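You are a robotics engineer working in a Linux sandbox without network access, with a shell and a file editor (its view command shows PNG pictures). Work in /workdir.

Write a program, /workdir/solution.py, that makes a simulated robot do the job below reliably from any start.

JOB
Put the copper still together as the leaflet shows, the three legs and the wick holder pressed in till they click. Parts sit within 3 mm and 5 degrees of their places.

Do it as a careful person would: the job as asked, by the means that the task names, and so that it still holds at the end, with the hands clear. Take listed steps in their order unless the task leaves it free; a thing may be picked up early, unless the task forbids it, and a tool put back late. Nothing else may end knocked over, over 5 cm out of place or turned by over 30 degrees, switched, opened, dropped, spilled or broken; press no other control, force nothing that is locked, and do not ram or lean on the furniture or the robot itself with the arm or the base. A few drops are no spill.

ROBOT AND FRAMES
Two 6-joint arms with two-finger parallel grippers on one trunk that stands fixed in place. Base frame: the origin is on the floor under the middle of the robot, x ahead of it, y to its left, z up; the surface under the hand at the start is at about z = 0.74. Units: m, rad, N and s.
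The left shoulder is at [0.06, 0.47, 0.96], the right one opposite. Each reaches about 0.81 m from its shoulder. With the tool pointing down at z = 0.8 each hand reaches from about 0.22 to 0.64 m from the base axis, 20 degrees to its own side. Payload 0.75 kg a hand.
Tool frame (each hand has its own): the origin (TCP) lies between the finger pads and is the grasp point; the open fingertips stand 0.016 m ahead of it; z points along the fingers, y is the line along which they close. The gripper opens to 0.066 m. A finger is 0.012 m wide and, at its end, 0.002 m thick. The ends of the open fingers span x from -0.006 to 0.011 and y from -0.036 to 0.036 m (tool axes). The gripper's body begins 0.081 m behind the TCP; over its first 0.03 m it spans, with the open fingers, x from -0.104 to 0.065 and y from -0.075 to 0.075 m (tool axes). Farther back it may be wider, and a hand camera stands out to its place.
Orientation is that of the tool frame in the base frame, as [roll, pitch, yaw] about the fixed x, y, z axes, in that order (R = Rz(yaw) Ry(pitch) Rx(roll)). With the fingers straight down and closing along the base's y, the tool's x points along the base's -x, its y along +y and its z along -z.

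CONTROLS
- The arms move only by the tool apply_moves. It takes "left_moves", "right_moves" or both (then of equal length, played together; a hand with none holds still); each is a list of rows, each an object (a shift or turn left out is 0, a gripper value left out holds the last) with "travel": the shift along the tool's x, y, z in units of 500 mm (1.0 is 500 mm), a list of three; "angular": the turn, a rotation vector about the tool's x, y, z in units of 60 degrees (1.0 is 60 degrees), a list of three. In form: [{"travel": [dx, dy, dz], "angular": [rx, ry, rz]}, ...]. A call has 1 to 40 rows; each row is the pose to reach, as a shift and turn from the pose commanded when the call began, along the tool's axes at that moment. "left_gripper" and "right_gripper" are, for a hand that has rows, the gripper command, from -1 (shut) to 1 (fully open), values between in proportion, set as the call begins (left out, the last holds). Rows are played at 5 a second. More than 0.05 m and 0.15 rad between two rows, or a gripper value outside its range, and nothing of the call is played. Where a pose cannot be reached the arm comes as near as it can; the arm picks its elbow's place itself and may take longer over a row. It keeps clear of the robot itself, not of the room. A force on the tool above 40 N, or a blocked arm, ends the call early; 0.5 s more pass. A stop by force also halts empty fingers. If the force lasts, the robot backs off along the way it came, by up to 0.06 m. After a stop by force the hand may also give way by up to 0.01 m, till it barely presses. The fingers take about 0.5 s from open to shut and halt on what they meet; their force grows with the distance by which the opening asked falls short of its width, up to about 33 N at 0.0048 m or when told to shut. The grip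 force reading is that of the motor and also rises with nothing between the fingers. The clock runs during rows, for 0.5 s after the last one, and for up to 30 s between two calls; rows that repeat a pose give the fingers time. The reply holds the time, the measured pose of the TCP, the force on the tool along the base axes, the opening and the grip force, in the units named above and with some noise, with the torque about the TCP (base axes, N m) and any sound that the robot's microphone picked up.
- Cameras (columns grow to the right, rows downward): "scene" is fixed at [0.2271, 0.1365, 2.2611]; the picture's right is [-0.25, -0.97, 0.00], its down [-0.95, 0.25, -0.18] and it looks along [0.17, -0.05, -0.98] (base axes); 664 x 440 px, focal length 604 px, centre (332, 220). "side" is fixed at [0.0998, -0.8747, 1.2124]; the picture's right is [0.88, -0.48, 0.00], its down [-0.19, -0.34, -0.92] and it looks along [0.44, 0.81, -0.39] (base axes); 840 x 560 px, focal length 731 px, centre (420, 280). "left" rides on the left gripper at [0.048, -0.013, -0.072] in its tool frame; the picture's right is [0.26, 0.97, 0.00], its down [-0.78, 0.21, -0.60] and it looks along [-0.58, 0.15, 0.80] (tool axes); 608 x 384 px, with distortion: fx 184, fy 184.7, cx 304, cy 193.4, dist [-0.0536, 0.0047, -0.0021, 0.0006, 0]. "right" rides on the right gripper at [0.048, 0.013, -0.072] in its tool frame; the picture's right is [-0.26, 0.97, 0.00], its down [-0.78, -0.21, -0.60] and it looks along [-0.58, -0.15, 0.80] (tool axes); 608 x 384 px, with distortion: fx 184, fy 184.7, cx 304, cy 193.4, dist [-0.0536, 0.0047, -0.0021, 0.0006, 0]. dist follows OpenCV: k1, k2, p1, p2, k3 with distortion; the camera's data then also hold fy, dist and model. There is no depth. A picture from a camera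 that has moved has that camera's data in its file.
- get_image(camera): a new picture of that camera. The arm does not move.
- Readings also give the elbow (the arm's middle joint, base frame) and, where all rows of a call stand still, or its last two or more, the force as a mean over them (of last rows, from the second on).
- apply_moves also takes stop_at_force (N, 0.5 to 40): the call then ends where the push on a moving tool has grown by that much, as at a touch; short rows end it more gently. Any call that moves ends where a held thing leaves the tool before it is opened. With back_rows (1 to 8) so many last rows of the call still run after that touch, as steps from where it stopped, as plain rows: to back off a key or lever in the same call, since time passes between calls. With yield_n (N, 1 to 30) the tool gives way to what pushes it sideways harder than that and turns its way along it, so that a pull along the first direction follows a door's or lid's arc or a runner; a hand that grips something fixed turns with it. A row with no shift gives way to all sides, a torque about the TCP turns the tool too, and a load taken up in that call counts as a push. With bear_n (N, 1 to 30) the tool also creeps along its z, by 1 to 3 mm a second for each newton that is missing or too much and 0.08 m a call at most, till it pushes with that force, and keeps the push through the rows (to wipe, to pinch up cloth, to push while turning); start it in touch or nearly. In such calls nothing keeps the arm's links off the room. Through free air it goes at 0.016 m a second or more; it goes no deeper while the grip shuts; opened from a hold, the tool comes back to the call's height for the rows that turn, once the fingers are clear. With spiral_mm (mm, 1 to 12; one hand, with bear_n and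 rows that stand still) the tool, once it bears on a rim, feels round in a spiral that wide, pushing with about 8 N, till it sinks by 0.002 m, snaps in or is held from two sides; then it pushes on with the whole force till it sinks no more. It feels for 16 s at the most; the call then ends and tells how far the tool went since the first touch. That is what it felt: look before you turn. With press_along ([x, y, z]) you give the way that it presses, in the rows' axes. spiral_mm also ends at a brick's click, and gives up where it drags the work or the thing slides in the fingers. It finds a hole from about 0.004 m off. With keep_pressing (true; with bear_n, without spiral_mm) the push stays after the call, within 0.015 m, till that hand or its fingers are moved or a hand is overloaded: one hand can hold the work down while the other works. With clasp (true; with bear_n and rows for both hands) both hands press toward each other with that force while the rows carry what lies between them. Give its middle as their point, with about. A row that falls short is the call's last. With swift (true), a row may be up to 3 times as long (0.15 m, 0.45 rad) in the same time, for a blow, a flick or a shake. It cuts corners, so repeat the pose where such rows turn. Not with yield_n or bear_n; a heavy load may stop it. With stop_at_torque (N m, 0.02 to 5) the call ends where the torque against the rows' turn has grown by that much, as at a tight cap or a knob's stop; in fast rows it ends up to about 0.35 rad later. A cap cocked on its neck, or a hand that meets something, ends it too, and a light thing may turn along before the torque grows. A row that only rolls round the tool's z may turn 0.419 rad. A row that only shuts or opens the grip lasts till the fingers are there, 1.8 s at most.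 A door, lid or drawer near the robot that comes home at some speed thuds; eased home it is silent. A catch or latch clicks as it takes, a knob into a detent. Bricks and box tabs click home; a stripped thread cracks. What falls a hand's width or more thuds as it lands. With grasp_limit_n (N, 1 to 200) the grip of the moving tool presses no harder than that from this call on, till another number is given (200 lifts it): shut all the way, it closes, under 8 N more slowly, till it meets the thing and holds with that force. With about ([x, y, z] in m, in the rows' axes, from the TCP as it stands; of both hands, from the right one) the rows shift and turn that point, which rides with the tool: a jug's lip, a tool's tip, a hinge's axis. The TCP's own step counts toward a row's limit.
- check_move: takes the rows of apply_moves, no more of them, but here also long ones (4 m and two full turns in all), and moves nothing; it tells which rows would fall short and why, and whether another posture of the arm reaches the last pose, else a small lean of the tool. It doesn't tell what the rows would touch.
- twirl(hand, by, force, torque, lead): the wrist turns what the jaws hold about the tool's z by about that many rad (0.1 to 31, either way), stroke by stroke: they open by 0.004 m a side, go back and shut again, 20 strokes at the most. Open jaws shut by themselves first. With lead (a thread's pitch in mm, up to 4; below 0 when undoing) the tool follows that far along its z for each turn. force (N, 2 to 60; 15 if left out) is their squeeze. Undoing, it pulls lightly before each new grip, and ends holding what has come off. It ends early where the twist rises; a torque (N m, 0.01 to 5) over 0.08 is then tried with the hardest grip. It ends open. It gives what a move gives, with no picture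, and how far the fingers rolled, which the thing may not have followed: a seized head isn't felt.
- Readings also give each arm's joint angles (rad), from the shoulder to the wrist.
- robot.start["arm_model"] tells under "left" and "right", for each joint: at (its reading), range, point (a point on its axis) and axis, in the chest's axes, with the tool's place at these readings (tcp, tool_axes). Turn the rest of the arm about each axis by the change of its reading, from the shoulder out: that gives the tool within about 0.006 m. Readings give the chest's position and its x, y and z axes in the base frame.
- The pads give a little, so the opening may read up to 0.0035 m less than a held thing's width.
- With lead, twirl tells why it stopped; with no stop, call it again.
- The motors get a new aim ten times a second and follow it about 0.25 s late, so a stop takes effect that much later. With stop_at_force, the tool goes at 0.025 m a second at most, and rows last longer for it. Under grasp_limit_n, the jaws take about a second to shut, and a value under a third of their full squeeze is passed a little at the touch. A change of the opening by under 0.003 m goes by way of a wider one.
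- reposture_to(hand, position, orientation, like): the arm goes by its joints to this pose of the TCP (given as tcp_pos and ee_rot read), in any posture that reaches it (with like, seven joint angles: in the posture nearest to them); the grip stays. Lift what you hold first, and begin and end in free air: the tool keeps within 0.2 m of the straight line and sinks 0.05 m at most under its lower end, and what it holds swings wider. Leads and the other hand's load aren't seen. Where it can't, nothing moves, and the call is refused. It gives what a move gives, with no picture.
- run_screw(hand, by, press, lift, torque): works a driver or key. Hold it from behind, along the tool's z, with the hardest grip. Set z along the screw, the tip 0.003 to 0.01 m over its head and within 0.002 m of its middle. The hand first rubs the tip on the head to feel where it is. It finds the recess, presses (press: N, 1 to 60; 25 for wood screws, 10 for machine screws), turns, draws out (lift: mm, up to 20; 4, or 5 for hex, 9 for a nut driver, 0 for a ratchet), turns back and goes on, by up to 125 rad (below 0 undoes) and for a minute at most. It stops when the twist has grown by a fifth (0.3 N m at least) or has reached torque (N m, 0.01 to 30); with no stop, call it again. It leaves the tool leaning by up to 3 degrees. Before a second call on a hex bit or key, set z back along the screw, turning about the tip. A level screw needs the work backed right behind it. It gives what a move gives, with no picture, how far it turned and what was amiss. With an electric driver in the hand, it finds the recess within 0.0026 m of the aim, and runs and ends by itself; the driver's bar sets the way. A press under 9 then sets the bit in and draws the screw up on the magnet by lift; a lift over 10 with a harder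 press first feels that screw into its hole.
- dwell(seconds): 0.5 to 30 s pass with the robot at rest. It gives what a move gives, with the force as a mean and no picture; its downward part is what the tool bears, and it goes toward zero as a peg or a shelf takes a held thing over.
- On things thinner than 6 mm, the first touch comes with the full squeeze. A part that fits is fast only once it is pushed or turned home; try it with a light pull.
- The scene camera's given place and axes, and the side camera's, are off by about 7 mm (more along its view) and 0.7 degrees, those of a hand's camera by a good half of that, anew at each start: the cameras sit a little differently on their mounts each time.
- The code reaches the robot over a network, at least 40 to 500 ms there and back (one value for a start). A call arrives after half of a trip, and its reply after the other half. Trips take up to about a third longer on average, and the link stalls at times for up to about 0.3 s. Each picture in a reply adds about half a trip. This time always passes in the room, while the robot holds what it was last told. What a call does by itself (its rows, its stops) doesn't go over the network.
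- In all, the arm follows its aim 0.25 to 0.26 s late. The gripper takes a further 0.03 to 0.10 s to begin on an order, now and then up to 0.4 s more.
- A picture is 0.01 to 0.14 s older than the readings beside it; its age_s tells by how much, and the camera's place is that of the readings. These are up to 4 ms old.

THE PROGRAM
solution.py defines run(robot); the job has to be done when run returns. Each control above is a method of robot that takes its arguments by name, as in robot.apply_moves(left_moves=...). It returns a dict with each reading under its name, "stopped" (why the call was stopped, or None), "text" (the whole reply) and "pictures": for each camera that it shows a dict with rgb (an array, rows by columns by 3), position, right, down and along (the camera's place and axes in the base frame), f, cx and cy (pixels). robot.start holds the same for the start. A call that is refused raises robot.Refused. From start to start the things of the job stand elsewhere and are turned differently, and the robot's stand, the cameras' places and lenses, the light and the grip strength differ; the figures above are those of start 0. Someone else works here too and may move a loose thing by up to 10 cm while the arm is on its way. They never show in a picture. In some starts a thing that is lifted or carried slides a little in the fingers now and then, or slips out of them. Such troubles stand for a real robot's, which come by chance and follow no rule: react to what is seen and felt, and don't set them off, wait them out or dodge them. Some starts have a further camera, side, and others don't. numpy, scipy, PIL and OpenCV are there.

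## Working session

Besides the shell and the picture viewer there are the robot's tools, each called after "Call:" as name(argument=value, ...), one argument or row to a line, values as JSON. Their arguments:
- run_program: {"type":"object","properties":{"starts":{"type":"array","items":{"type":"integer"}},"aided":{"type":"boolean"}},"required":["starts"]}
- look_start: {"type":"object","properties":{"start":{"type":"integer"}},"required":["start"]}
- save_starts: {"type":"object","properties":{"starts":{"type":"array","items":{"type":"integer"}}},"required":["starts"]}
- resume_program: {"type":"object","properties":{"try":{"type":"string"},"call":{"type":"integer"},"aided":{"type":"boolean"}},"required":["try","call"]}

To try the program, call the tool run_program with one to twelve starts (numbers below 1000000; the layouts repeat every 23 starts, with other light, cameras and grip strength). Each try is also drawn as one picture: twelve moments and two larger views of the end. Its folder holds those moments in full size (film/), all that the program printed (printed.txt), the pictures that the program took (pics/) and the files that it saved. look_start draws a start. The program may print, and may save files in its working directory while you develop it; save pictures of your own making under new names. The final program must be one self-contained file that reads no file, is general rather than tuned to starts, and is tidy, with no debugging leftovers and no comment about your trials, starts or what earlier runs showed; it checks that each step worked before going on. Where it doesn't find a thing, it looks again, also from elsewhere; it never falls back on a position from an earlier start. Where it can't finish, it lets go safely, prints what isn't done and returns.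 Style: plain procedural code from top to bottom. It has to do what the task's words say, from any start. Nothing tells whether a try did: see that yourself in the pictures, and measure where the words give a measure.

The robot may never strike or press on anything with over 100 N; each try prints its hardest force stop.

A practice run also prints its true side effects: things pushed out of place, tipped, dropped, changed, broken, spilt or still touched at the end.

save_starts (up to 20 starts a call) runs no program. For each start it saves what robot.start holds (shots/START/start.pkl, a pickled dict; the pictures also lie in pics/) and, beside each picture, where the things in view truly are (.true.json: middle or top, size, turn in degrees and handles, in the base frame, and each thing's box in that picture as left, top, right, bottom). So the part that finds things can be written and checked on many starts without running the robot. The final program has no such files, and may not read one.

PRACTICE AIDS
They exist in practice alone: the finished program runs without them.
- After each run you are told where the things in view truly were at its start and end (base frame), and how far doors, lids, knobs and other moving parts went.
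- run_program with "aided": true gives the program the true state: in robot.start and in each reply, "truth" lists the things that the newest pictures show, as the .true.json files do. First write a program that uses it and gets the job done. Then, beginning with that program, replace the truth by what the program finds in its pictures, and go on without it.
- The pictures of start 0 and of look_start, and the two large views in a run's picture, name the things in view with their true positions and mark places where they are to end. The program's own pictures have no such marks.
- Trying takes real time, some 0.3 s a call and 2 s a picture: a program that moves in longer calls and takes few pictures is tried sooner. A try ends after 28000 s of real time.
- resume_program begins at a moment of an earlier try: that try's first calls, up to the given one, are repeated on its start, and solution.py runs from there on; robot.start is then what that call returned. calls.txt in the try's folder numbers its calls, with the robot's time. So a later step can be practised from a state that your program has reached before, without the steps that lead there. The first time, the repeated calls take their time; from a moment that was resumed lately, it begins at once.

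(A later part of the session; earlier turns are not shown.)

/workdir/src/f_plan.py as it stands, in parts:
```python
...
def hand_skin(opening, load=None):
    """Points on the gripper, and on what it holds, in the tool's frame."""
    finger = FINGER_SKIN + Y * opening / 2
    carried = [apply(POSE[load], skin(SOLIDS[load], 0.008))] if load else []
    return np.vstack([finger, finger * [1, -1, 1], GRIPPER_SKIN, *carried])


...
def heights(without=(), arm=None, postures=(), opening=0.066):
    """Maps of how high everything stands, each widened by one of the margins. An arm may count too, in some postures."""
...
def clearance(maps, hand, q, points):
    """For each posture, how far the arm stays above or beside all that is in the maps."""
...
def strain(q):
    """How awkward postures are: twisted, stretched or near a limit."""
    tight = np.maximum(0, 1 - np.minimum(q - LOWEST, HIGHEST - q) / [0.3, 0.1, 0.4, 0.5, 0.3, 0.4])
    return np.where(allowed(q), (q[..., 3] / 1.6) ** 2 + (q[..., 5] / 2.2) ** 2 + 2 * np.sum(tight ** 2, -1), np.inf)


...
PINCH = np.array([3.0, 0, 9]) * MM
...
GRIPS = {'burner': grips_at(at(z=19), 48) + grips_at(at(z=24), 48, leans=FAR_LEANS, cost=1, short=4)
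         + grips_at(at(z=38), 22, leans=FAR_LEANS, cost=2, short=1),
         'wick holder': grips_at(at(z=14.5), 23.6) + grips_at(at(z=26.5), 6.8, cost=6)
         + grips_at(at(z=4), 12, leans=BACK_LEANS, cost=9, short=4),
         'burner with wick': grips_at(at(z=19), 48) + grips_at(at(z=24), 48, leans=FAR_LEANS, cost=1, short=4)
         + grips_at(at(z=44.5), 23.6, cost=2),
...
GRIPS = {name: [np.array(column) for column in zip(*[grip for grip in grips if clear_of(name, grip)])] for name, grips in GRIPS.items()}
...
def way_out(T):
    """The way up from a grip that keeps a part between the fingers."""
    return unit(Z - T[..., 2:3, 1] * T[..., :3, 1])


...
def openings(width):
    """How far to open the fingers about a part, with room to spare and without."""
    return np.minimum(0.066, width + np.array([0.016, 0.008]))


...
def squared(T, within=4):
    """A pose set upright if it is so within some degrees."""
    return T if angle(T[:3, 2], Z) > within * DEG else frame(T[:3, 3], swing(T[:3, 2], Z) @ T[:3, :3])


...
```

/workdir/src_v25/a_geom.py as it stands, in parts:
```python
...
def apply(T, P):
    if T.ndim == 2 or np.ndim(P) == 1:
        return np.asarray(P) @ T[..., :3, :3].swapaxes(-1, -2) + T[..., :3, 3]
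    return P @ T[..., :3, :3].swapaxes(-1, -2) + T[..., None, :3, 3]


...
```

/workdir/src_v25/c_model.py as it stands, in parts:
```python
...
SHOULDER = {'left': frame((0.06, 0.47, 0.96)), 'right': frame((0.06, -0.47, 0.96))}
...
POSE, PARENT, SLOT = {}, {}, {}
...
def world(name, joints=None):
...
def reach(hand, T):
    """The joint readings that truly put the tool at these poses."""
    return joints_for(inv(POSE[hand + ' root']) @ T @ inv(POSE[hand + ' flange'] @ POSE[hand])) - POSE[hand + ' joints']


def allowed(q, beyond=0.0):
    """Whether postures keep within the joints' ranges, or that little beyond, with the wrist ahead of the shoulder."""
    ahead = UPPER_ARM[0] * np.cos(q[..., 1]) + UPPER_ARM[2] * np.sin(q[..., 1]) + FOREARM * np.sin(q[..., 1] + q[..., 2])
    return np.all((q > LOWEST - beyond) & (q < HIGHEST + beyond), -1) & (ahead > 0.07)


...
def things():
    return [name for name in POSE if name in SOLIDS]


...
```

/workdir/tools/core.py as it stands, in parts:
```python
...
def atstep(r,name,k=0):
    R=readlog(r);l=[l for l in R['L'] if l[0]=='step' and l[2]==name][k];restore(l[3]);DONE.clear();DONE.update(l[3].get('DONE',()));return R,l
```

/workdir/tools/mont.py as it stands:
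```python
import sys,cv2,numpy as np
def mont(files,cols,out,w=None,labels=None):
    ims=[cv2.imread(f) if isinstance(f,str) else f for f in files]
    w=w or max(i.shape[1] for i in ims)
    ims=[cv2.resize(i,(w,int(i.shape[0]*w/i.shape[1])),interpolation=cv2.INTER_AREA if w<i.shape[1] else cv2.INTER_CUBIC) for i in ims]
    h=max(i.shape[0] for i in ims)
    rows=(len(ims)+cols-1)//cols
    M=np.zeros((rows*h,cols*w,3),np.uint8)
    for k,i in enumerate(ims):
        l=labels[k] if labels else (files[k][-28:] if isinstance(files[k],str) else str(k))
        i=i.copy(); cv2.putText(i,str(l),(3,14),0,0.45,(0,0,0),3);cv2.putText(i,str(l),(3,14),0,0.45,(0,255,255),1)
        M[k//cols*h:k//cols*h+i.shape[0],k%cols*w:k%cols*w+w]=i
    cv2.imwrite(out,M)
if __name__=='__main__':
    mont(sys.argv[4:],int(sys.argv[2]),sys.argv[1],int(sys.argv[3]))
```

```bash
cd /workdir/tools; export OPENBLAS_NUM_THREADS=1; cat core.py; cat > x7.py <<'EOF'
from core import *
import core
R,l=atstep('030_start140','pipe',1)
print(world('pipe').round(3))
maps=heights(['pipe'])
for n in things(): print(n, PARENT[n], world(n)[:3,3].round(3))
print(SHOULDER)
pose=squared(world('pipe'))
poses,widths,cost=GRIPS['pipe']
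T=pose@poses
hand='right'
q=reach(hand,T)
ok=allowed(q)
print(len(T),(T[:,2,2]<0.1).sum(),ok.sum())
above=T.copy();above[:,:3,3]+=0.05*way_out(T)
over=reach(hand,above)
c=np.maximum(strain(q),strain(over))
for k in np.flatnonzero(ok&(T[:,2,2]<0.1)):
    w=widths[k]
    g=clearance(maps,hand,q[k][None],hand_skin(openings(w)[1]))[0]
    g0=clearance(heights(list(things())),hand,q[k][None],hand_skin(openings(w)[1]))[0]
    print(k,apply(poses[k],PINCH).round(3),T[k,:3,2].round(2),T[k,:3,1].round(2),strain(q[k]).round(1),c[k].round(1),round(g*1000,1),round(g0*1000,1))
EOF
python3 x7.py
```

```text
import sys,pickle,json,glob,time,os
sys.path[:0]=['/workdir/tools']
import ctypes;_c=ctypes.CDLL(None);_c.mallopt(-3,1<<25);_c.mallopt(-1,1<<28)
from geo import pics,load
from mont import mont
for f in sorted(glob.glob('/workdir/src/[a-h]_*.py')): exec(compile(open(f).read(),f,'exec'))
np.set_printoptions(precision=2,suppress=True,linewidth=170)
from scipy.spatial.transform import Rotation
FULL={'still base':'base','spirit burner':'burner','pot ring':'ring','copper pot':'pot','herb grid':'grid','herb column':'column','onion head':'onion head','catch bottle':'bottle','porcelain funnel':'funnel','cooler bracket':'bracket','cooling pot':'cooling pot','cooling coil':'coil','swan neck pipe':'pipe','thermometer':'thermometer','wick holder':'wick holder','stand leg':'first leg'}
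def true_pose(t):
    n=FULL[t['name']];T=frame(t['centre'],rot(Z*np.radians(t['yaw'])))
    return T@frame([0,-0.0135 if n=='bracket' else 0,-t['size'][2]/2])
def drawn(view,names=None,scale=1,gamma=0.8,bodies=None,box=None):
    v=posed(view);B=bodies or scenery(v);names=[n for n in (names or things()) if n in B and (n not in SOLIDS or in_sight(v,B,n))]
    im=(255*(v['rgb'][...,::-1]/255)**gamma).astype(np.uint8);o=np.zeros(2)
    if box is not None:
        c,size=box;u=project(v,c);r=max(12,size/2/np.linalg.norm(c-v['T'][:3,3])*v['f'][0]/max(0.5,unit(c-v['T'][:3,3])@v['T'][:3,2]));n=scale;s=n/(2*r);f=-1 if v['T'][2,1]>0 else 1
        M=np.array([[s*f,0,n/2-s*f*u[0]],[0,s*f,n/2-s*f*u[1]]]);sz=(n,n)
    else: M=np.array([[scale,0,(scale-1)/2],[0,scale,(scale-1)/2]],float);sz=tuple((v['size']*scale).astype(int))
    im=cv2.warpAffine(im,M,sz,flags=cv2.INTER_CUBIC)
    if names:
        for u in edges_in(v,B,names,3)[1]@M[:,:2].T+M[:,2]: cv2.circle(im,(int(u[0]*16),int(u[1]*16)),14,(255,60,0),-1,cv2.LINE_AA,4)
    return im
MOUNT={'left':frame([.0483,-.0128,-.0727],rot([-.5437,-.4187,1.2642])),'right':frame([.0482,.0129,-.0724],rot([-.4481,-.5824,1.7593]))}
def boot(r):
    POSE.clear();PARENT.clear();SLOT.clear();COV[:]=0
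    for h in HANDS:
        enter(h+' root',SHOULDER[h],(5,2,1.5),(0.3,0.6,0.1));enter(h+' joints',np.zeros(6),(12,8,8),(1.8,1.5,2.2),h+' root')
        enter(h+' flange',EYE,1,0.4,h+' joints');enter(h,EYE,0.35,0.08,h+' flange');enter(h+' eye',MOUNT[h],(3,3,4.5),0.3,h)
    setr(r)
def setr(r):
    for h in HANDS:
        JOINTS[h]=joints_for(inv(SHOULDER[h])@frame(r[h+'_tcp_pos'],Rotation.from_euler('xyz',r[h+'_ee_rot']).as_matrix()));OPENING[h]=r[h+'_opening']
def logview(p):
    setr(p['r'])
    if p['cam'] in HANDS: JOINTS[p['cam']]=joints_for(inv(SHOULDER[p['cam']])@camera_pose(p)@inv(MOUNT[p['cam']]))
    return make_view(p['cam'],p)
def sd(name,rel=None,point=None):
    B=basis(name)-basis(rel);c=centre(name) if point is None and name in SOLIDS else (world(name)[:3,3] if point is None else point)
    B=adjoint(frame(-c))@B;return np.sqrt(np.diag(B@COV@B.T))*([1000]*3+[57.3]*3)
def short(d): return ' '.join(f"{k[:7]}:{v:.2f}" for k,v in d.items())
def trace(*a): print(*a)
def rundir(r): return sorted(glob.glob(f'/workdir/runs/{r}' if '_' in r else f'/workdir/runs/*_start{r}'))[-1]
def readlog(r):
    d=rundir(r);L=[]
    with open(d+'/log.pkl','rb') as f:
        while 1:
            try: L.append(pickle.load(f))
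            except Exception: break
    V={l[2]['id']:l for l in L if l[0]=='view'};F={l[2]:l for l in L if l[0]=='fit'}
    return dict(dir=d,L=L,V=V,F=F)
PLAIN=[t['burner'] for t in (SOLIDS,SKIN,MIDDLE,SIZE,GRIPS)]
def restore(st):
    for k in ('POSE','PARENT','SLOT','JOINTS','OPENING','AIM','BIAS','MISSES'): globals()[k].clear();globals()[k].update(st.get(k,{}))
    for t,o in zip((SOLIDS,SKIN,MIDDLE,SIZE,GRIPS),PLAIN): t['burner']=t['burner with wick'] if 'wick holder' in st.get('DONE',()) and 'wick holder' not in POSE else o
    n=len(st['COV']);COV[:]=0;COV[:n,:n]=st['COV']
def getview(R,i): return dict(R['V'][i][2],rgb=np.ascontiguousarray(cv2.imread(f"{R['dir']}/v{i:03d}.png")[...,::-1]))
def atpic(R,i,after=True):
    restore(R['V'][i][3]);k=[j for j in R['F'] if i<=j<=i+1]
    if after and k: POSE.clear();POSE.update(R['F'][min(k)][3]);PARENT.update(R['F'][min(k)][4])
    return getview(R,i)
def atstep(r,name,k=0):
    R=readlog(r);l=[l for l in R['L'] if l[0]=='step' and l[2]==name][k];restore(l[3]);DONE.clear();DONE.update(l[3].get('DONE',()));return R,l
[[-0.33 -0.15 -0.93  0.7 ]
 [-0.94 -0.03  0.34 -0.24]
 [-0.08  0.99 -0.13  0.75]
 [ 0.    0.    0.    1.  ]]
leaflet None [0.69 0.11 0.74]
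left tray None [0.47 0.41 0.74]
right tray None [ 0.46 -0.22  0.74]
base None [0.55 0.09 0.74]
ring base [0.53 0.15 0.83]
first leg base [0.58 0.16 0.75]
second leg base [0.5  0.18 0.75]
third leg base [0.52 0.11 0.75]
bracket base [0.57 0.01 0.88]
coil base [0.57 0.01 0.86]
cooling pot base [0.57 0.01 0.84]
pot base [0.53 0.15 0.83]
onion head base [0.53 0.15 0.92]
bottle base [0.57 0.01 0.76]
burner base [0.53 0.15 0.76]
grid base [0.53 0.15 0.88]
funnel base [0.57 0.01 0.8 ]
thermometer None [0.4  0.56 0.74]
column base [0.53 0.15 0.89]
pipe None [ 0.7  -0.24  0.75]
{'left': array([[1.  , 0.  , 0.  , 0.06],
       [0.  , 1.  , 0.  , 0.47],
       [0.  , 0.  , 1.  , 0.96],
       [0.  , 0.  , 0.  , 1.  ]]), 'right': array([[ 1.  ,  0.  ,  0.  ,  0.06],
       [ 0.  ,  1.  ,  0.  , -0.47],
       [ 0.  ,  0.  ,  1.  ,  0.96],
       [ 0.  ,  0.  ,  0.  ,  1.  ]])}
968 505 111
57 [-0.01  0.    0.05] [ 0.23  0.66 -0.72] [-0.97  0.18 -0.14] 1.1 1.1 -2.9 -2.9
59 [-0.01  0.    0.05] [ 0.2   0.37 -0.91] [-0.97  0.18 -0.14] 1.4 1.4 -2.2 -2.2
67 [-0.01  0.    0.05] [ 0.41  0.62 -0.66] [-0.9   0.18 -0.39] 1.5 1.5 -9.9 -5.0
69 [-0.01  0.    0.05] [ 0.43  0.32 -0.84] [-0.9   0.18 -0.39] 0.4 0.4 -4.5 -4.5
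71 [-0.01  0.    0.05] [ 0.4  -0.01 -0.92] [-0.9   0.18 -0.39] 0.2 0.2 -3.3 -3.3
81 [-0.01  0.    0.05] [ 0.62 -0.06 -0.78] [-0.77  0.17 -0.62] 0.2 0.2 -5.2 -5.2
87 [-0.01  0.    0.05] [ 0.72  0.55 -0.42] [-0.58  0.15 -0.8 ] 3.8 4.2 -33.7 -24.3
89 [-0.01  0.    0.05] [ 0.81  0.24 -0.54] [-0.58  0.15 -0.8 ] 4.4 4.4 -21.5 -9.1
91 [-0.01  0.    0.05] [ 0.8 -0.1 -0.6] [-0.58  0.15 -0.8 ] 0.9 1.0 -6.3 -6.2
97 [-0.01  0.    0.05] [ 0.81  0.53 -0.24] [-0.36  0.12 -0.93] 5.1 6.1 -66.4 -45.5
99 [-0.01  0.    0.05] [ 0.92  0.21 -0.33] [-0.36  0.12 -0.93] 4.5 4.5 -42.9 -35.5
101 [-0.01  0.    0.05] [ 0.92 -0.14 -0.37] [-0.36  0.12 -0.93] 1.7 1.7 -35.9 -28.6
109 [-0.01  0.    0.05] [ 0.98  0.18 -0.09] [-0.11  0.08 -0.99] 5.3 5.3 -66.7 -59.4
176 [-0.01  0.    0.05] [ 0.23  0.66 -0.72] [ 0.97 -0.18  0.14] 1.0 1.0 -5.9 -5.9
178 [-0.01  0.    0.05] [ 0.2   0.37 -0.91] [ 0.97 -0.18  0.14] 1.6 1.6 -1.6 -1.6
186 [-0.01  0.    0.05] [ 0.41  0.62 -0.66] [ 0.9  -0.18  0.39] 0.7 0.7 -12.9 -12.9
188 [-0.01  0.    0.05] [ 0.43  0.32 -0.84] [ 0.9  -0.18  0.39] 0.7 0.8 -3.7 -3.7
190 [-0.01  0.    0.05] [ 0.4  -0.01 -0.92] [ 0.9  -0.18  0.39] 1.2 1.2 -2.7 -2.7
196 [-0.01  0.    0.05] [ 0.58  0.59 -0.56] [ 0.77 -0.17  0.62] 1.3 1.4 -19.2 -19.2
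200 [-0.01  0.    0.05] [ 0.62 -0.06 -0.78] [ 0.77 -0.17  0.62] 3.6 inf -5.5 -4.5
206 [-0.01  0.    0.05] [ 0.72  0.55 -0.42] [ 0.58 -0.15  0.8 ] 2.5 3.0 -36.3 -26.9
208 [-0.01  0.    0.05] [ 0.81  0.24 -0.54] [ 0.58 -0.15  0.8 ] 4.6 4.6 -18.0 -10.7
210 [-0.01  0.    0.05] [ 0.8 -0.1 -0.6] [ 0.58 -0.15  0.8 ] 2.7 2.7 -25.3 -5.6
216 [-0.01  0.    0.05] [ 0.81  0.53 -0.24] [ 0.36 -0.12  0.93] 4.3 5.4 -68.1 -47.2
217 [-0.01  0.    0.05] [ 0.92  0.21 -0.33] [ 0.36 -0.12  0.93] 4.6 4.6 -44.0 -36.6
219 [-0.01  0.    0.05] [ 0.92 -0.14 -0.37] [ 0.36 -0.12  0.93] 2.5 2.5 -46.0 -29.0
225 [-0.01  0.    0.05] [ 0.86  0.51 -0.05] [ 0.11 -0.08  0.99] 6.8 inf -85.1 -64.2
227 [-0.01  0.    0.05] [ 0.98  0.18 -0.09] [ 0.11 -0.08  0.99] 5.5 5.5 -67.3 -59.9
283 [-0.04  0.    0.05] [ 0.37  0.62 -0.7 ] [-0.91  0.4  -0.13] 0.8 0.8 -0.2 -0.2
293 [-0.04  0.    0.05] [ 0.54  0.54 -0.65] [-0.84  0.39 -0.38] 1.5 1.5 -7.7 -2.3
295 [-0.04  0.    0.05] [ 0.49  0.25 -0.84] [-0.84  0.39 -0.38] 0.1 0.1 -1.9 -1.9
303 [-0.04  0.    0.05] [ 0.68  0.15 -0.71] [-0.71  0.36 -0.6 ] 0.6 0.6 -10.1 -3.6
311 [-0.04  0.    0.05] [ 0.84  0.07 -0.54] [-0.54  0.31 -0.79] 1.5 1.5 -38.3 -6.4
313 [-0.04  0.    0.05] [ 0.75 -0.26 -0.61] [-0.54  0.31 -0.79] 2.4 2.4 -35.8 -3.8
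318 [-0.04  0.    0.05] [ 0.94  0.01 -0.33] [-0.32  0.23 -0.92] 2.2 2.2 -64.3 -32.9
383 [-0.04  0.    0.05] [ 0.37  0.62 -0.7 ] [ 0.91 -0.4   0.13] 0.9 0.9 -28.2 -7.2
385 [-0.04  0.    0.05] [ 0.28  0.35 -0.9 ] [ 0.91 -0.4   0.13] 3.3 3.3 1.0 1.0
393 [-0.04  0.    0.05] [ 0.54  0.54 -0.65] [ 0.84 -0.39  0.38] 1.0 1.0 -35.3 -14.3
395 [-0.04  0.    0.05] [ 0.49  0.25 -0.84] [ 0.84 -0.39  0.38] 1.2 1.2 -1.1 -1.1
402 [-0.04  0.    0.05] [ 0.7   0.46 -0.55] [ 0.71 -0.36  0.6 ] 2.9 3.5 -41.6 -20.6
410 [-0.04  0.    0.05] [ 0.84  0.07 -0.54] [ 0.54 -0.31  0.79] 2.3 2.3 -37.7 -8.2
412 [-0.04  0.    0.05] [ 0.75 -0.26 -0.61] [ 0.54 -0.31  0.79] 5.2 5.2 -33.1 -3.0
417 [-0.04  0.    0.05] [ 0.94  0.01 -0.33] [ 0.32 -0.23  0.92] 2.7 2.7 -63.7 -34.2
491 [0.02 0.   0.04] [ 0.23  0.66 -0.72] [-0.97  0.18 -0.14] 1.0 1.0 -4.7 -4.7
493 [0.02 0.   0.04] [ 0.2   0.37 -0.91] [-0.97  0.18 -0.14] 0.4 0.4 -4.0 -4.0
501 [0.02 0.   0.04] [ 0.41  0.62 -0.66] [-0.9   0.18 -0.39] 1.6 1.6 -10.0 -6.8
503 [0.02 0.   0.04] [ 0.43  0.32 -0.84] [-0.9   0.18 -0.39] 0.5 0.5 -6.3 -6.3
505 [0.02 0.   0.04] [ 0.4  -0.01 -0.92] [-0.9   0.18 -0.39] 0.2 0.2 -5.2 -5.2
515 [0.02 0.   0.04] [ 0.62 -0.06 -0.78] [-0.77  0.17 -0.62] 0.3 0.3 -7.0 -7.0
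517 [0.02 0.   0.04] [ 0.52 -0.39 -0.76] [-0.77  0.17 -0.62] 1.4 1.4 -6.6 -6.6
519 [0.02 0.   0.04] [ 0.72  0.55 -0.42] [-0.58  0.15 -0.8 ] 3.7 3.9 -41.9 -26.1
523 [0.02 0.   0.04] [ 0.8 -0.1 -0.6] [-0.58  0.15 -0.8 ] 1.1 1.2 -8.1 -8.1
525 [0.02 0.   0.04] [ 0.69 -0.43 -0.58] [-0.58  0.15 -0.8 ] 1.1 1.1 -17.1 -7.8
527 [0.02 0.   0.04] [ 0.81  0.53 -0.24] [-0.36  0.12 -0.93] 4.6 5.4 -59.7 -47.3
529 [0.02 0.   0.04] [ 0.92  0.21 -0.33] [-0.36  0.12 -0.93] 5.4 5.4 -44.8 -37.4
531 [0.02 0.   0.04] [ 0.92 -0.14 -0.37] [-0.36  0.12 -0.93] 1.9 1.9 -37.8 -30.4
536 [0.02 0.   0.04] [ 0.86  0.51 -0.05] [-0.11  0.08 -0.99] 6.1 inf -85.4 -65.3
538 [0.02 0.   0.04] [ 0.98  0.18 -0.09] [-0.11  0.08 -0.99] 5.6 5.6 -71.2 -61.2
540 [0.02 0.   0.04] [ 0.98 -0.16 -0.12] [-0.11  0.08 -0.99] 3.7 3.7 -65.1 -57.8
597 [0.02 0.   0.04] [ 0.23  0.66 -0.72] [ 0.97 -0.18  0.14] 0.7 0.7 -7.7 -7.7
599 [0.02 0.   0.04] [ 0.2   0.37 -0.91] [ 0.97 -0.18  0.14] 0.7 0.8 -3.5 -3.5
607 [0.02 0.   0.04] [ 0.41  0.62 -0.66] [ 0.9  -0.18  0.39] 0.7 0.7 -14.8 -14.8
609 [0.02 0.   0.04] [ 0.43  0.32 -0.84] [ 0.9  -0.18  0.39] 0.7 0.7 -5.5 -5.5
611 [0.02 0.   0.04] [ 0.4  -0.01 -0.92] [ 0.9  -0.18  0.39] 1.2 1.2 -4.5 -4.5
617 [0.02 0.   0.04] [ 0.58  0.59 -0.56] [ 0.77 -0.17  0.62] 1.3 1.4 -25.4 -21.1
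623 [0.02 0.   0.04] [ 0.52 -0.39 -0.76] [ 0.77 -0.17  0.62] 4.4 inf -7.6 -7.6
627 [0.02 0.   0.04] [ 0.72  0.55 -0.42] [ 0.58 -0.15  0.8 ] 2.4 2.7 -44.1 -28.7
631 [0.02 0.   0.04] [ 0.8 -0.1 -0.6] [ 0.58 -0.15  0.8 ] 2.4 2.4 -8.5 -7.5
637 [0.02 0.   0.04] [ 0.81  0.53 -0.24] [ 0.36 -0.12  0.93] 3.8 4.7 -61.1 -49.0
638 [0.02 0.   0.04] [ 0.92  0.21 -0.33] [ 0.36 -0.12  0.93] 5.4 5.4 -47.5 -38.5
640 [0.02 0.   0.04] [ 0.92 -0.14 -0.37] [ 0.36 -0.12  0.93] 2.6 2.6 -38.2 -30.8
642 [0.02 0.   0.04] [ 0.8  -0.47 -0.37] [ 0.36 -0.12  0.93] 4.2 4.2 -47.4 -30.9
646 [0.02 0.   0.04] [ 0.86  0.51 -0.05] [ 0.11 -0.08  0.99] 5.7 inf -85.7 -66.0
648 [0.02 0.   0.04] [ 0.98  0.18 -0.09] [ 0.11 -0.08  0.99] 5.7 5.7 -71.7 -61.8
650 [0.02 0.   0.04] [ 0.98 -0.16 -0.12] [ 0.11 -0.08  0.99] 4.0 4.0 -65.5 -58.1
714 [-0.01  0.    0.05] [ 0.23  0.66 -0.72] [-0.97  0.18 -0.14] 1.0 1.0 -0.7 -0.7
716 [-0.01  0.    0.05] [ 0.2   0.37 -0.91] [-0.97  0.18 -0.14] 1.1 1.1 0.5 0.5
724 [-0.01  0.    0.05] [ 0.41  0.62 -0.66] [-0.9   0.18 -0.39] 1.5 1.5 -7.9 -3.0
726 [-0.01  0.    0.05] [ 0.43  0.32 -0.84] [-0.9   0.18 -0.39] 0.4 0.4 -2.0 -2.0
728 [-0.01  0.    0.05] [ 0.4  -0.01 -0.92] [-0.9   0.18 -0.39] 0.1 0.1 -0.6 -0.6
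738 [-0.01  0.    0.05] [ 0.62 -0.06 -0.78] [-0.77  0.17 -0.62] 0.2 0.2 -2.8 -2.8
744 [-0.01  0.    0.05] [ 0.72  0.55 -0.42] [-0.58  0.15 -0.8 ] 3.8 4.2 -32.5 -23.0
746 [-0.01  0.    0.05] [ 0.81  0.24 -0.54] [-0.58  0.15 -0.8 ] 4.5 4.5 -19.8 -7.5
748 [-0.01  0.    0.05] [ 0.8 -0.1 -0.6] [-0.58  0.15 -0.8 ] 0.9 1.0 -4.5 -4.5
754 [-0.01  0.    0.05] [ 0.81  0.53 -0.24] [-0.36  0.12 -0.93] 5.1 6.0 -65.7 -44.7
756 [-0.01  0.    0.05] [ 0.92  0.21 -0.33] [-0.36  0.12 -0.93] 4.5 4.5 -41.9 -34.6
758 [-0.01  0.    0.05] [ 0.92 -0.14 -0.37] [-0.36  0.12 -0.93] 1.7 1.7 -34.8 -27.5
766 [-0.01  0.    0.05] [ 0.98  0.18 -0.09] [-0.11  0.08 -0.99] 5.2 5.2 -66.4 -59.1
833 [-0.01  0.    0.05] [ 0.23  0.66 -0.72] [ 0.97 -0.18  0.14] 0.9 0.9 -3.8 -3.8
835 [-0.01  0.    0.05] [ 0.2   0.37 -0.91] [ 0.97 -0.18  0.14] 1.3 1.3 1.1 1.1
843 [-0.01  0.    0.05] [ 0.41  0.62 -0.66] [ 0.9  -0.18  0.39] 0.7 0.7 -11.0 -11.0
845 [-0.01  0.    0.05] [ 0.43  0.32 -0.84] [ 0.9  -0.18  0.39] 0.7 0.8 -1.1 -1.1
847 [-0.01  0.    0.05] [ 0.4  -0.01 -0.92] [ 0.9  -0.18  0.39] 1.2 1.2 0.0 0.0
853 [-0.01  0.    0.05] [ 0.58  0.59 -0.56] [ 0.77 -0.17  0.62] 1.3 1.4 -17.6 -17.6
857 [-0.01  0.    0.05] [ 0.62 -0.06 -0.78] [ 0.77 -0.17  0.62] 3.7 inf -3.1 -2.2
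863 [-0.01  0.    0.05] [ 0.72  0.55 -0.42] [ 0.58 -0.15  0.8 ] 2.5 3.0 -35.1 -25.6
865 [-0.01  0.    0.05] [ 0.81  0.24 -0.54] [ 0.58 -0.15  0.8 ] 4.6 4.6 -16.4 -9.0
867 [-0.01  0.    0.05] [ 0.8 -0.1 -0.6] [ 0.58 -0.15  0.8 ] 2.6 2.6 -23.5 -3.8
873 [-0.01  0.    0.05] [ 0.81  0.53 -0.24] [ 0.36 -0.12  0.93] 4.3 5.4 -67.4 -46.4
874 [-0.01  0.    0.05] [ 0.92  0.21 -0.33] [ 0.36 -0.12  0.93] 4.6 4.6 -43.0 -35.7
876 [-0.01  0.    0.05] [ 0.92 -0.14 -0.37] [ 0.36 -0.12  0.93] 2.5 2.5 -44.9 -27.9
882 [-0.01  0.    0.05] [ 0.86  0.51 -0.05] [ 0.11 -0.08  0.99] 6.6 inf -85.0 -64.0
884 [-0.01  0.    0.05] [ 0.98  0.18 -0.09] [ 0.11 -0.08  0.99] 5.3 5.3 -67.0 -59.7
893 [-0.07  0.    0.07] [ 0.89 -0.11 -0.44] [0.28 0.9  0.34] 3.2 3.2 -70.6 -22.5
895 [-0.07  0.    0.06] [ 0.8  -0.02 -0.61] [0.28 0.9  0.34] 1.5 1.5 -45.8 -3.7
897 [-0.07  0.    0.06] [ 0.67  0.07 -0.74] [0.28 0.9  0.34] 0.7 0.7 -24.7 -0.1
922 [-0.07  0.    0.07] [ 0.89 -0.11 -0.44] [-0.28 -0.9  -0.34] 2.3 2.3 -55.1 -48.0
924 [-0.07  0.    0.06] [ 0.8  -0.02 -0.61] [-0.28 -0.9  -0.34] 0.8 0.8 -30.4 -21.2
926 [-0.07  0.    0.06] [ 0.67  0.07 -0.74] [-0.28 -0.9  -0.34] 0.7 0.7 -12.9 0.8
928 [0.07 0.   0.02] [ 0.67  0.07 -0.74] [0.28 0.9  0.34] 2.5 2.5 -6.1 -6.1
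961 [0.07 0.   0.02] [ 0.67  0.07 -0.74] [-0.28 -0.9  -0.34] 2.2 2.2 -19.1 -5.2
```

```bash
cd /workdir; cat src/g_move.py; grep -n "pipe" src/b_shapes.py src/e_find.py
```

```text
# ---------------------------------------------------------------- moving the arms
# Friction leaves each joint behind its AIM by some slack, on the side it came from, so the aims lead by as much.

BAND, EASE = np.array([2.2, 3.5, 5.3, 3, 3.7, 3.3]) * 1e-3, np.array([1, 0.7, 2.5, 2, 3, 3]) * 1e-3
SAG = np.array([0, 10, 2, 0, 4, 0]) * 1e-3
MOUNT = {'left': frame((0.0483, -0.0128, -0.0727), rot((-0.5437, -0.4187, 1.2642))),
         'right': frame((0.0482, 0.0129, -0.0724), rot((-0.4481, -0.5824, 1.7593)))}
STIFFNESS = np.array([150, 240, 240, 25, 90, 10])
AIM, BIAS, READ, CLICKED = {}, {}, {}, set()


def slack(q):
    """How far friction holds each joint back; the shoulder's grows with the arm's reach."""
    out = np.linalg.norm(apply(links(q)[1], Z * FOREARM)[..., :2], axis=-1, keepdims=True)
    return BAND + 0.034 * out * np.eye(6)[1]


def listen(reply):
    """Notes that a held part has clicked in, or has come out of its click again."""
    sounds = reply.get('text', '').partition('heard:')[2]
    for name in set(map(held, HANDS)) & set(CLICKING):
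        if sounds.rfind('snap') > sounds.rfind('pop'):
            CLICKED.add(name)
        elif 'pop' in sounds:
            CLICKED.discard(name)


def note(reply):
    """Takes in the readings of a reply."""
    listen(reply)
    for hand in HANDS:
        roll, pitch, yaw = reply[hand + '_ee_rot']
        READ[hand] = frame(reply[hand + '_tcp_pos']) @ about(2, yaw) @ about(1, pitch) @ about(0, roll)
        q = joints_for(inv(SHOULDER[hand]) @ READ[hand] @ screw(BIAS[hand]))
        if np.isnan(q).any():
            q = np.delete(reply[hand + '_joint angles'], 2) * ([-1, 1, 1, -1, 1, -1] if hand == 'left' else 1)
        if np.abs(q - JOINTS.get(hand, q)).max() > 0.005:
            loosen(hand, np.abs(q - JOINTS[hand]).max())
        JOINTS[hand], OPENING[hand] = q, reply[hand + '_opening']
        if held(hand) and OPENING[hand] < 0.0025:
            forget(held(hand))


def send(robot, hand, aims, **options):
    """Plays rows through some joint aims, with more rows between those that are far apart. Tells whether all were played."""
    aims = np.vstack([AIM[hand], aims])
    while stride(hand, aims).max() > 0.042:
        step, u = spread(np.ceil(stride(hand, aims) / 0.04 + 1e-6).astype(int))
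        aims = np.vstack([aims[0], aims[step] + (u + 0.5 / np.bincount(step)[step])[:, None] * np.diff(aims, axis=0)[step]])
    for k in range(1, len(aims), 40):
        rows = [dict(travel=(D[:3, 3] / 0.5).tolist(), angular=(rotvec(D[:3, :3]) / (60 * DEG)).tolist())
                for D in inv(links(AIM[hand] - SAG)[2]) @ links(aims[k:k + 40] - SAG)[2]]
        try:
            reply = robot.apply_moves(**{hand + '_moves': rows}, **options)
        except robot.Refused:
            return False
        note(reply)
        AIM[hand] = JOINTS[hand] + SAG if reply['stopped'] else aims[k + len(rows) - 1]
        if reply['stopped']:
            return False
    return True


def follow(robot, hand, postures, touching=False, **options):
    """Takes an arm through some postures, first taking up the slack of the joints that turn back. Tells whether it did."""
    postures = np.vstack([JOINTS[hand], postures])
    if not np.isfinite(postures).all():
        return False
    trend = [np.zeros(6)]
    for change in np.diff(postures, axis=0):
        trend.append(np.clip(trend[-1] + change / EASE, -2.5, 2.5))
    lead = slack(postures) * np.tanh(trend[2:] + trend[-1:] * 2)
    aims = postures + lead
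    played = send(robot, hand, [*aims[int(np.abs(aims[0] - AIM[hand]).max() < 0.009):], aims[-1]], **options)
    if not touching:
        # Part of any miss is chance and passes, so after a short move only part of it is laid to the aim.
        AIM[hand] = AIM[hand] + min(1, 0.4 + 3 * np.ptp(postures, axis=0).max()) * (JOINTS[hand] + lead[-1] - AIM[hand])
    return played


def glide(robot, hand, T, step=0.008, **options):
    """Takes the tool along a straight line."""
    start = world(hand)
    count = int(max(np.linalg.norm((T - start)[:3, 3]), 0.15 * np.linalg.norm(rotvec(inv(start)[:3, :3] @ T[:3, :3]))) / step) + 1
    follow(robot, hand, reach(hand, np.array([blend(start, T, (k + 1) / count) for k in range(count)])), **options)


def go(robot, hand, goal):
    """Takes an arm to a posture round whatever is in the way."""
    if np.abs(goal - JOINTS[hand]).max() < 0.02:
        return True
    way = find_way(hand, goal)
    return way is not None and follow(robot, hand, way)


def go_home(robot, hand):
    """Takes an arm out of the way. Where it is too near the other one for that, it first draws back along its fingers."""
    for _ in range(3):
        if go(robot, hand, HOME[hand]):
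            return
        back = world(hand) @ frame(-0.05 * Z)
        postures = np.array([JOINTS[hand], reach(hand, back)])
        if allowed(postures[1]):
            here, there = clearance(heights(), hand, postures, hand_skin(OPENING[hand], held(hand)))
            if there > min(here, 0.005):
                glide(robot, hand, back)


def travel(robot, hand, goal, *then):
    """Like go, but the other arm is sent home if it bars the way or the postures that are to follow."""
    postures, points = np.array([goal, *then]), hand_skin(0.066, held(hand))
    if not np.isfinite(postures).all():
        return False
    maps = heights(things(), other(hand), [JOINTS[other(hand)]])
    alone = clearance(heights(things()), hand, postures, points)
    if np.any(clearance(maps, hand, postures, points) < np.minimum(alone, 0.017) - 0.001) or find_way(hand, goal) is None:
        go_home(robot, other(hand))
    return go(robot, hand, goal)


def grip(robot, hand, opening):
    """Sets the fingers while the arm holds still, and waits until they have opened that far or have shut and stand still."""
    for _ in range(5):
        before = OPENING[hand]
        send(robot, hand, [AIM[hand]] * 2, **{hand + '_gripper': float(opening / 0.033 - 1)})
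        if abs(OPENING[hand] - opening) < 0.002 or opening == 0 and abs(OPENING[hand] - before) < 0.001:
            break


def push(robot, hand, posture, point, force):
    """Leads the joints beyond a posture by as much as makes the tool push straight down on a point with that force."""
    posture = posture if allowed(posture, 0.02) else JOINTS[hand]
    aim = posture + joint_twists(posture).T @ np.r_[-Z, cross(point - SHOULDER[hand][:3, 3], -Z)] * force / STIFFNESS
    aim += slack(posture) * np.tanh((aim - JOINTS[hand]) / EASE)
    send(robot, hand, [(AIM[hand] + aim) / 2, aim, aim, aim])


def withdraw(robot, hand, rise=0.05):
    """Lifts what a hand holds, or lifts it clear of what is between its open fingers, as far as the arm reaches."""
    way = way_up(held(hand)) if held(hand) else way_out(world(hand))
    for share in (1, 0.7, 0.4):
        T = frame(share * rise * way) @ world(hand)
        if allowed(reach(hand, T)):
            glide(robot, hand, T)
            return
    follow(robot, hand, [raised(hand, JOINTS[hand], rise)])


# ---------------------------------------------------------------- looking

ASIDE = {hand: HOME[hand] * [-1.2, 1, 1, 1, 1, 1] for hand in HANDS}
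TOUR = ((0.45, 0.2), (0.6, 0.16), (0.68, 0.38), (0.52, 0.42), (0.34, 0.42), (0.34, 0.14), (0.46, 0.02))
MISSES, USUAL, DONE = {}, {}, set()


def snap(robot, camera):
    """A new view. A hand's picture also gives that hand's pose more finely than the readings do."""
    reply = robot.get_image(camera=camera)
    listen(reply)
    picture = reply['pictures'][camera]
    if camera in HANDS:
        T = camera_pose(picture) @ inv(MOUNT[camera])
        BIAS[camera] = 0.5 * (BIAS[camera] + twist_of(inv(READ[camera]) @ T))
        q = joints_for(inv(SHOULDER[camera]) @ T)
        JOINTS[camera] = q if np.isfinite(q).all() else JOINTS[camera]
    elif camera + ' eye' not in POSE:
        enter(camera + ' eye', camera_pose(picture), (5, 5, 8), 0.6)
    return make_view(camera, picture)


def seek(views, name):
    """Lets a thing be farther off, in the ways that it can move, and searches for it. Gives its entries among the errors."""
    if PARENT[name] in HANDS:
        doubt(name, (5, 1, 5), (2, 8, 2), inv(POSE[name]) @ frame(PINCH))
    else:
        doubt(name, *(((2, 2, 0), 1) if name in DONE else (4, 8) if name in PARTS else ((6, 6, 0), (0, 0, 3))))
    names = [part for part in things() if rides_with(part, name)]
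    trials = [best_fit(views, names, 10, (18, 10, 5, 3))]
    for slide in (-12, -8, -4, 4, 8) if name in PARTS and name not in DONE else ():
        trials.append(fit(views, names, (7, 4, 3), error(name, slide * MM * world(name)[2, :3])))
    return fittest(trials)['x'][SLOT[name]]


def check_holes(views):
    """Only its small holes tell how the ring is turned in the fingers, so other turns about its axis are tried too."""
    kept, before = COV.copy(), fit(views, ['ring'])
    doubt('ring', 0, (0, 0, 15))
    turned = fittest(fit(views, ['ring'], x=error('ring', turn=turn * DEG * Z)) for turn in range(-18, 19, 6))
    trace('holes', turned['score'] - before['score'], turned['x'][SLOT['ring']] * 1000)
    if turned['score'] > before['score'] + 2:
        accept(turned)
    else:
        COV[:] = kept


def look(robot, cameras, keen=(), tries=1):
    """Takes pictures and brings the model into line with them. The things in keen get a wider search if they don't fit.
    Gives the share of each thing's edges that was found."""
    views, names = [snap(robot, camera) for camera in cameras], [name for name in things() if name != 'leaflet']
    result = best_fit(views, names, tries, (6, 3) if tries == 1 else (9, 5, 3))
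    for name in keen:
        if result['match'].get(name, 1) < max(0.35, 0.85 * USUAL.get(name, 0.5)) and result['count'][name] > 25:
            kept, x = COV.copy(), result['x'].copy()
            x[SLOT[name]] = seek(views, name)
            wider = fit(views, names, (4, 3), x)
            trace('wider', name, result['match'][name], wider['match'].get(name), wider['score'] - result['score'])
            if wider['match'].get(name, 0) > max(0.43, result['match'][name] + 0.05) and wider['score'] > result['score']:
                result = wider
            else:
                COV[:] = kept
    for name, match in accept(result)['match'].items():
        if result['count'][name] > 50 and match < 0.24:
            MISSES[name] = MISSES.get(name, 0) + 1
        elif result['count'][name] > 50 and match > 0.36:
            MISSES[name], USUAL[name] = 0, max(match, 0.9 * USUAL.get(name, 0))
    if PARENT.get('ring') in cameras and result['match'].get('ring', 0) > 0.52:
        check_holes(views)
    return result['match']


def look_at(robot, hand, point, fars=(0.15, 0.2, 0.27), downs=(20, 35, 50), unlike=()):
    """Brings a hand's camera where it sees a point well, from another side than some given eyes.
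    A part that is missing may stand anywhere, so the hand keeps above its height."""
    tallest = max([2 * MIDDLE[name][2] for name in PARTS if name not in POSE], default=0)
    q, eyes, merit = lookouts(hand, point, fars, downs, np.maximum(heights(), np.float32(TABLE + tallest)))
    if len(q):
        near = [name for name in things() if name in PARTS and np.linalg.norm(centre(name) - point) < 0.02]
        bodies = [(SOLIDS[name], world(name)) for name in things() if name not in near and PARENT[name] != hand]
        merit += 4 * visible(bodies, point + 0.012 * np.array([Z, X, -X, Y, -Y]), eyes) - 6 * np.linalg.norm(eyes - point, axis=1)
        for eye in unlike:
            merit += 2.5 * np.minimum(angle(eyes - point, eye - point), 0.7)
    return any(travel(robot, hand, q[k]) for k in np.argsort(-merit)[:3])


def nearer(point):
    return HANDS[int(point[1] < 0)]


def views_of(robot, hand, points, fars, downs, gauged=True):
    """A hand's view of each of some points, each from another side than the one before."""
    eyes = []
    for point in points:
        if look_at(robot, hand, point, fars, downs, eyes):
            view = snap(robot, hand)
            if gauged:
                accept(best_fit([view], things(), 3, (10, 6, 3)))
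            eyes = [world(hand + ' eye')[:3, 3]]
            yield view


def tour(hand):
    return [np.array([x, y if hand == 'left' else -y, TABLE + 0.03]) for x, y in TOUR]


def examine(robot, name, T, earlier):
    """Looks from near at a place where a part may be, and takes it into the model if it is there.
    Faint evidence counts together with that of some earlier views. Gives the best trial."""
    point = apply(T, MIDDLE[name])
    views = list(views_of(robot, nearer(point), [point] * 3, SIZE[name] + np.array([0.125, 0.155, 0.19]), (15, 30, 42)))
    near = BENCH[np.linalg.norm(BENCH - point[:2], axis=1) < 0.1]
    trial = recognise(name, views, [unroll(view) for view in views], near, [T], True, 15)[0]
    if name not in POSE and trial[0] > 0:
        trial = recognise(name, earlier + views, [], near[:0], [trial[2]], enough=18)[0]
    return trial


def overviews(robot, views):
    """Ever more views of the bench: those at hand, then one from above, then each hand's of its half."""
    if views:
        yield views
    for hand in HANDS:
        travel(robot, hand, ASIDE[hand])
    views = [snap(robot, 'scene')]
    yield views
    for hand in HANDS:
        views = views + list(views_of(robot, hand, tour(hand), (0.26, 0.32), (5, 18, 32)))
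        travel(robot, hand, ASIDE[hand])
        yield views


def find(robot, name, views=()):
    """Looks for a thing anew all over the bench, and for a part from near wherever it seems to be."""
    riders, tried, trials = {part: POSE[part] for part in things() if PARENT[part] == name}, [], []
    for lost in (*riders, name):
        forget(lost)
    MISSES[name] = 0
    for views in overviews(robot, views):
        sheets = [unroll(view) for view in views]
        if name not in PARTS:
            recognise(name, views, sheets, BENCH, enough=10 if len(views) == 1 else 30)
        for evidence, _, T in ranked(search(name, views, sheets, BENCH, True)) if name in PARTS else ():
            if name not in POSE and evidence > 0 and sum(np.linalg.norm(T[:3, 3] - P) < 0.04 for P in tried) < 1 + (evidence > 10):
                tried += [T[:3, 3]] * (1 + (len(views) > 1))
                trace('examine', name, evidence, T[:3, 3] * 1000, len(views))
                trials.append(examine(robot, name, T, views))
        if name in POSE:
            break
    if name in PARTS and name not in POSE:
        evidence, _, T = ranked(search_askew(name, views, sheets))[0]
        trace('askew', name, evidence, T[:3, 3] * 1000)
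        trials += [examine(robot, name, T, views)] if evidence > 5 else []
        if name not in POSE and STEPS[name][0] in DONE | {'base'} and 'base' in POSE:
            examine(robot, name, seat(name), [])
        evidence, match, T = ranked(trials)[0]
        if name not in POSE and evidence > 6 and match > 0.33:
            enter(name, T, 2, 3)
    for part, T in riders.items() if name in POSE else ():
        enter(part, T, 1, 1, name)
    return name in POSE


def confirm(robot, name):
    """Looks from two sides, if need be, whether a thing is where the model has it."""
    point, eyes = centre(name), []
    fars, downs = ((0.15, 0.2, 0.27), (20, 35, 50, 65)) if name in PARTS else ((0.26, 0.32), (5, 18, 32))
    for _ in range(2):
        if look_at(robot, nearer(point), point, fars, downs, eyes):
            eyes.append(world(nearer(point) + ' eye')[:3, 3])
            if look(robot, [nearer(point)], [name]).get(name, 0) > 0.33:
                return True
    return False


def review(robot):
    """Takes a closer look at the things whose edges were missed, and looks for those that are gone."""
    for name in things():
        if name in POSE and MISSES.get(name, 0) > (name in PARTS):
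            trace('review', name, MISSES[name])
            place = POSE[name], 1, 1, PARENT[name]
            if not confirm(robot, name) and find(robot, name):
                DONE.discard(name)
            elif name not in POSE and (name in DONE or name in FURNITURE):
                enter(name, *place)  # it is nowhere else, so it is taken to be hidden
            MISSES[name] = 0


def begin(robot):
    """Sets up the model with what is known of any such robot, and swings the arms out of the view from above."""
    for hand in HANDS:
        enter(hand + ' root', SHOULDER[hand], (5, 2, 1.5), (0.3, 0.6, 0.1))
        enter(hand + ' joints', np.zeros(6), (12, 8, 8), (1.8, 1.5, 2.2), hand + ' root')
        enter(hand + ' flange', EYE, 1, 0.4, hand + ' joints')
        enter(hand, EYE, 0.4, 0.09, hand + ' flange')
        enter(hand + ' eye', MOUNT[hand], (3, 3, 5.5), 0.3, hand)
        BIAS[hand] = np.zeros(6)
    note(robot.start)
    for hand in HANDS:
        AIM[hand] = JOINTS[hand]
        follow(robot, hand, [raised(hand, JOINTS[hand], 0.05), np.r_[JOINTS[hand][:1], HOME[hand][1:]], ASIDE[hand]], **{hand + '_gripper': 1})


def sketch(view):
    """Takes the large things into the model anew from a view from above."""
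    for name in ('base', *FURNITURE):
        forget(name)
    sheets = [unroll(view)]
    for name in ('base', *FURNITURE):
        evidence, _, T = ranked(search(name, [view], sheets, BENCH))[0]
        if evidence > 4:
            enter(name, T, (20, 20, 0.2), (0.05, 0.05, 3))
    accept(fit([view], things(), (4, 3)))


def gauge_camera(hand, views):
    """Learns from a hand's views of its fingers, the trays and the base how its arm and camera are off.
    The camera is tried all about its mount. For the arm each view makes a guess, and the one that suits all is taken."""
    floors = [name for name in FLOORS if name in POSE]
    guesses = [error(hand + ' eye', shift * MM) for shift in np.mgrid[-8:9:4, -6:7:4, -15:16:6].reshape(3, -1).T]
    accept(fittest(fit(views[:2], [hand + ' finger', hand + ' thumb'], (14, 8, 5, 3), x) for x in guesses))
    guesses = [best_fit([view], floors, 6, (24, 14, 8))['x'] for view in views]
    accept(fittest(fit(views, floors, (14, 8, 5, 3), x) for x in guesses))


def sort_out(views):
    """Makes sense of the views from a tour of the bench, the last of which is from above."""
    sketch(views[-1])
    for hand in HANDS:
        if own := [view for view in views if view['eye'] == hand + ' eye']:
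            gauge_camera(hand, own)
    if 'leaflet' in POSE:
        doubt('leaflet', (12, 12, 0), (0, 0, 3))
        accept(best_fit(views, ['leaflet'], 4, (14, 8, 5, 3)))
    sheets = [unroll(view) for view in views]
    for name in FLOORS:
        guesses = [world(name) @ at(x, y) for x, y in ((0, 0), (9, 0), (-9, 0), (0, 9), (0, -9)) if name in POSE]
        recognise(name, views, sheets, BENCH, guesses)
    for name in sorted(PARTS, key=lambda part: (part not in HOLDERS, -SIZE[part])):
        recognise(name, views, sheets, BENCH, [world(tray) @ T for tray, T in HOLDERS.get(name, ()) if tray in POSE])


def survey(robot):
    """Looks over the bench from above and with each hand, and finds the things on it."""
    sketch(snap(robot, 'scene'))
    views = []
    for hand in HANDS:
        views += views_of(robot, hand, tour(hand), (0.3, 0.34), (5, 18, 32), gauged=False)
        travel(robot, hand, ASIDE[hand])
    views.append(snap(robot, 'scene'))
    sort_out(views)
    for name in ('base', *PARTS):
        if name not in POSE:
            find(robot, name, views)
src/b_shapes.py:72:    'pipe': [lathe([(0, 27.7, BRASS), (4.5, 27.7), (4.5, 37.4), (8.1, 37.4), (8.1, 39.6), (7.3, 39.6, COPPER), (7.3, 69.8),
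src/b_shapes.py:82:ROUND = [name for name in PARTS if name not in ('ring', 'bracket', 'pipe')]
src/b_shapes.py:88:HOLDERS = {'ring': [('left tray', at(-56, -90, 16.5, yaw)) for yaw in range(0, 120, 15)], 'pipe': [('right tray', at(0.7, 130, 11.7))],
src/e_find.py:135:        return {'bracket': [np.pi - 0.28], 'pipe': [np.pi / 2, -np.pi / 2]}.get(name, [])
src/e_find.py:241:    tilts, spins = np.arange(0, 1.6 if name == 'ring' else 3.2, 0.26), np.arange(8 if name in ('bracket', 'pipe') else 1) * 45 * DEG
```

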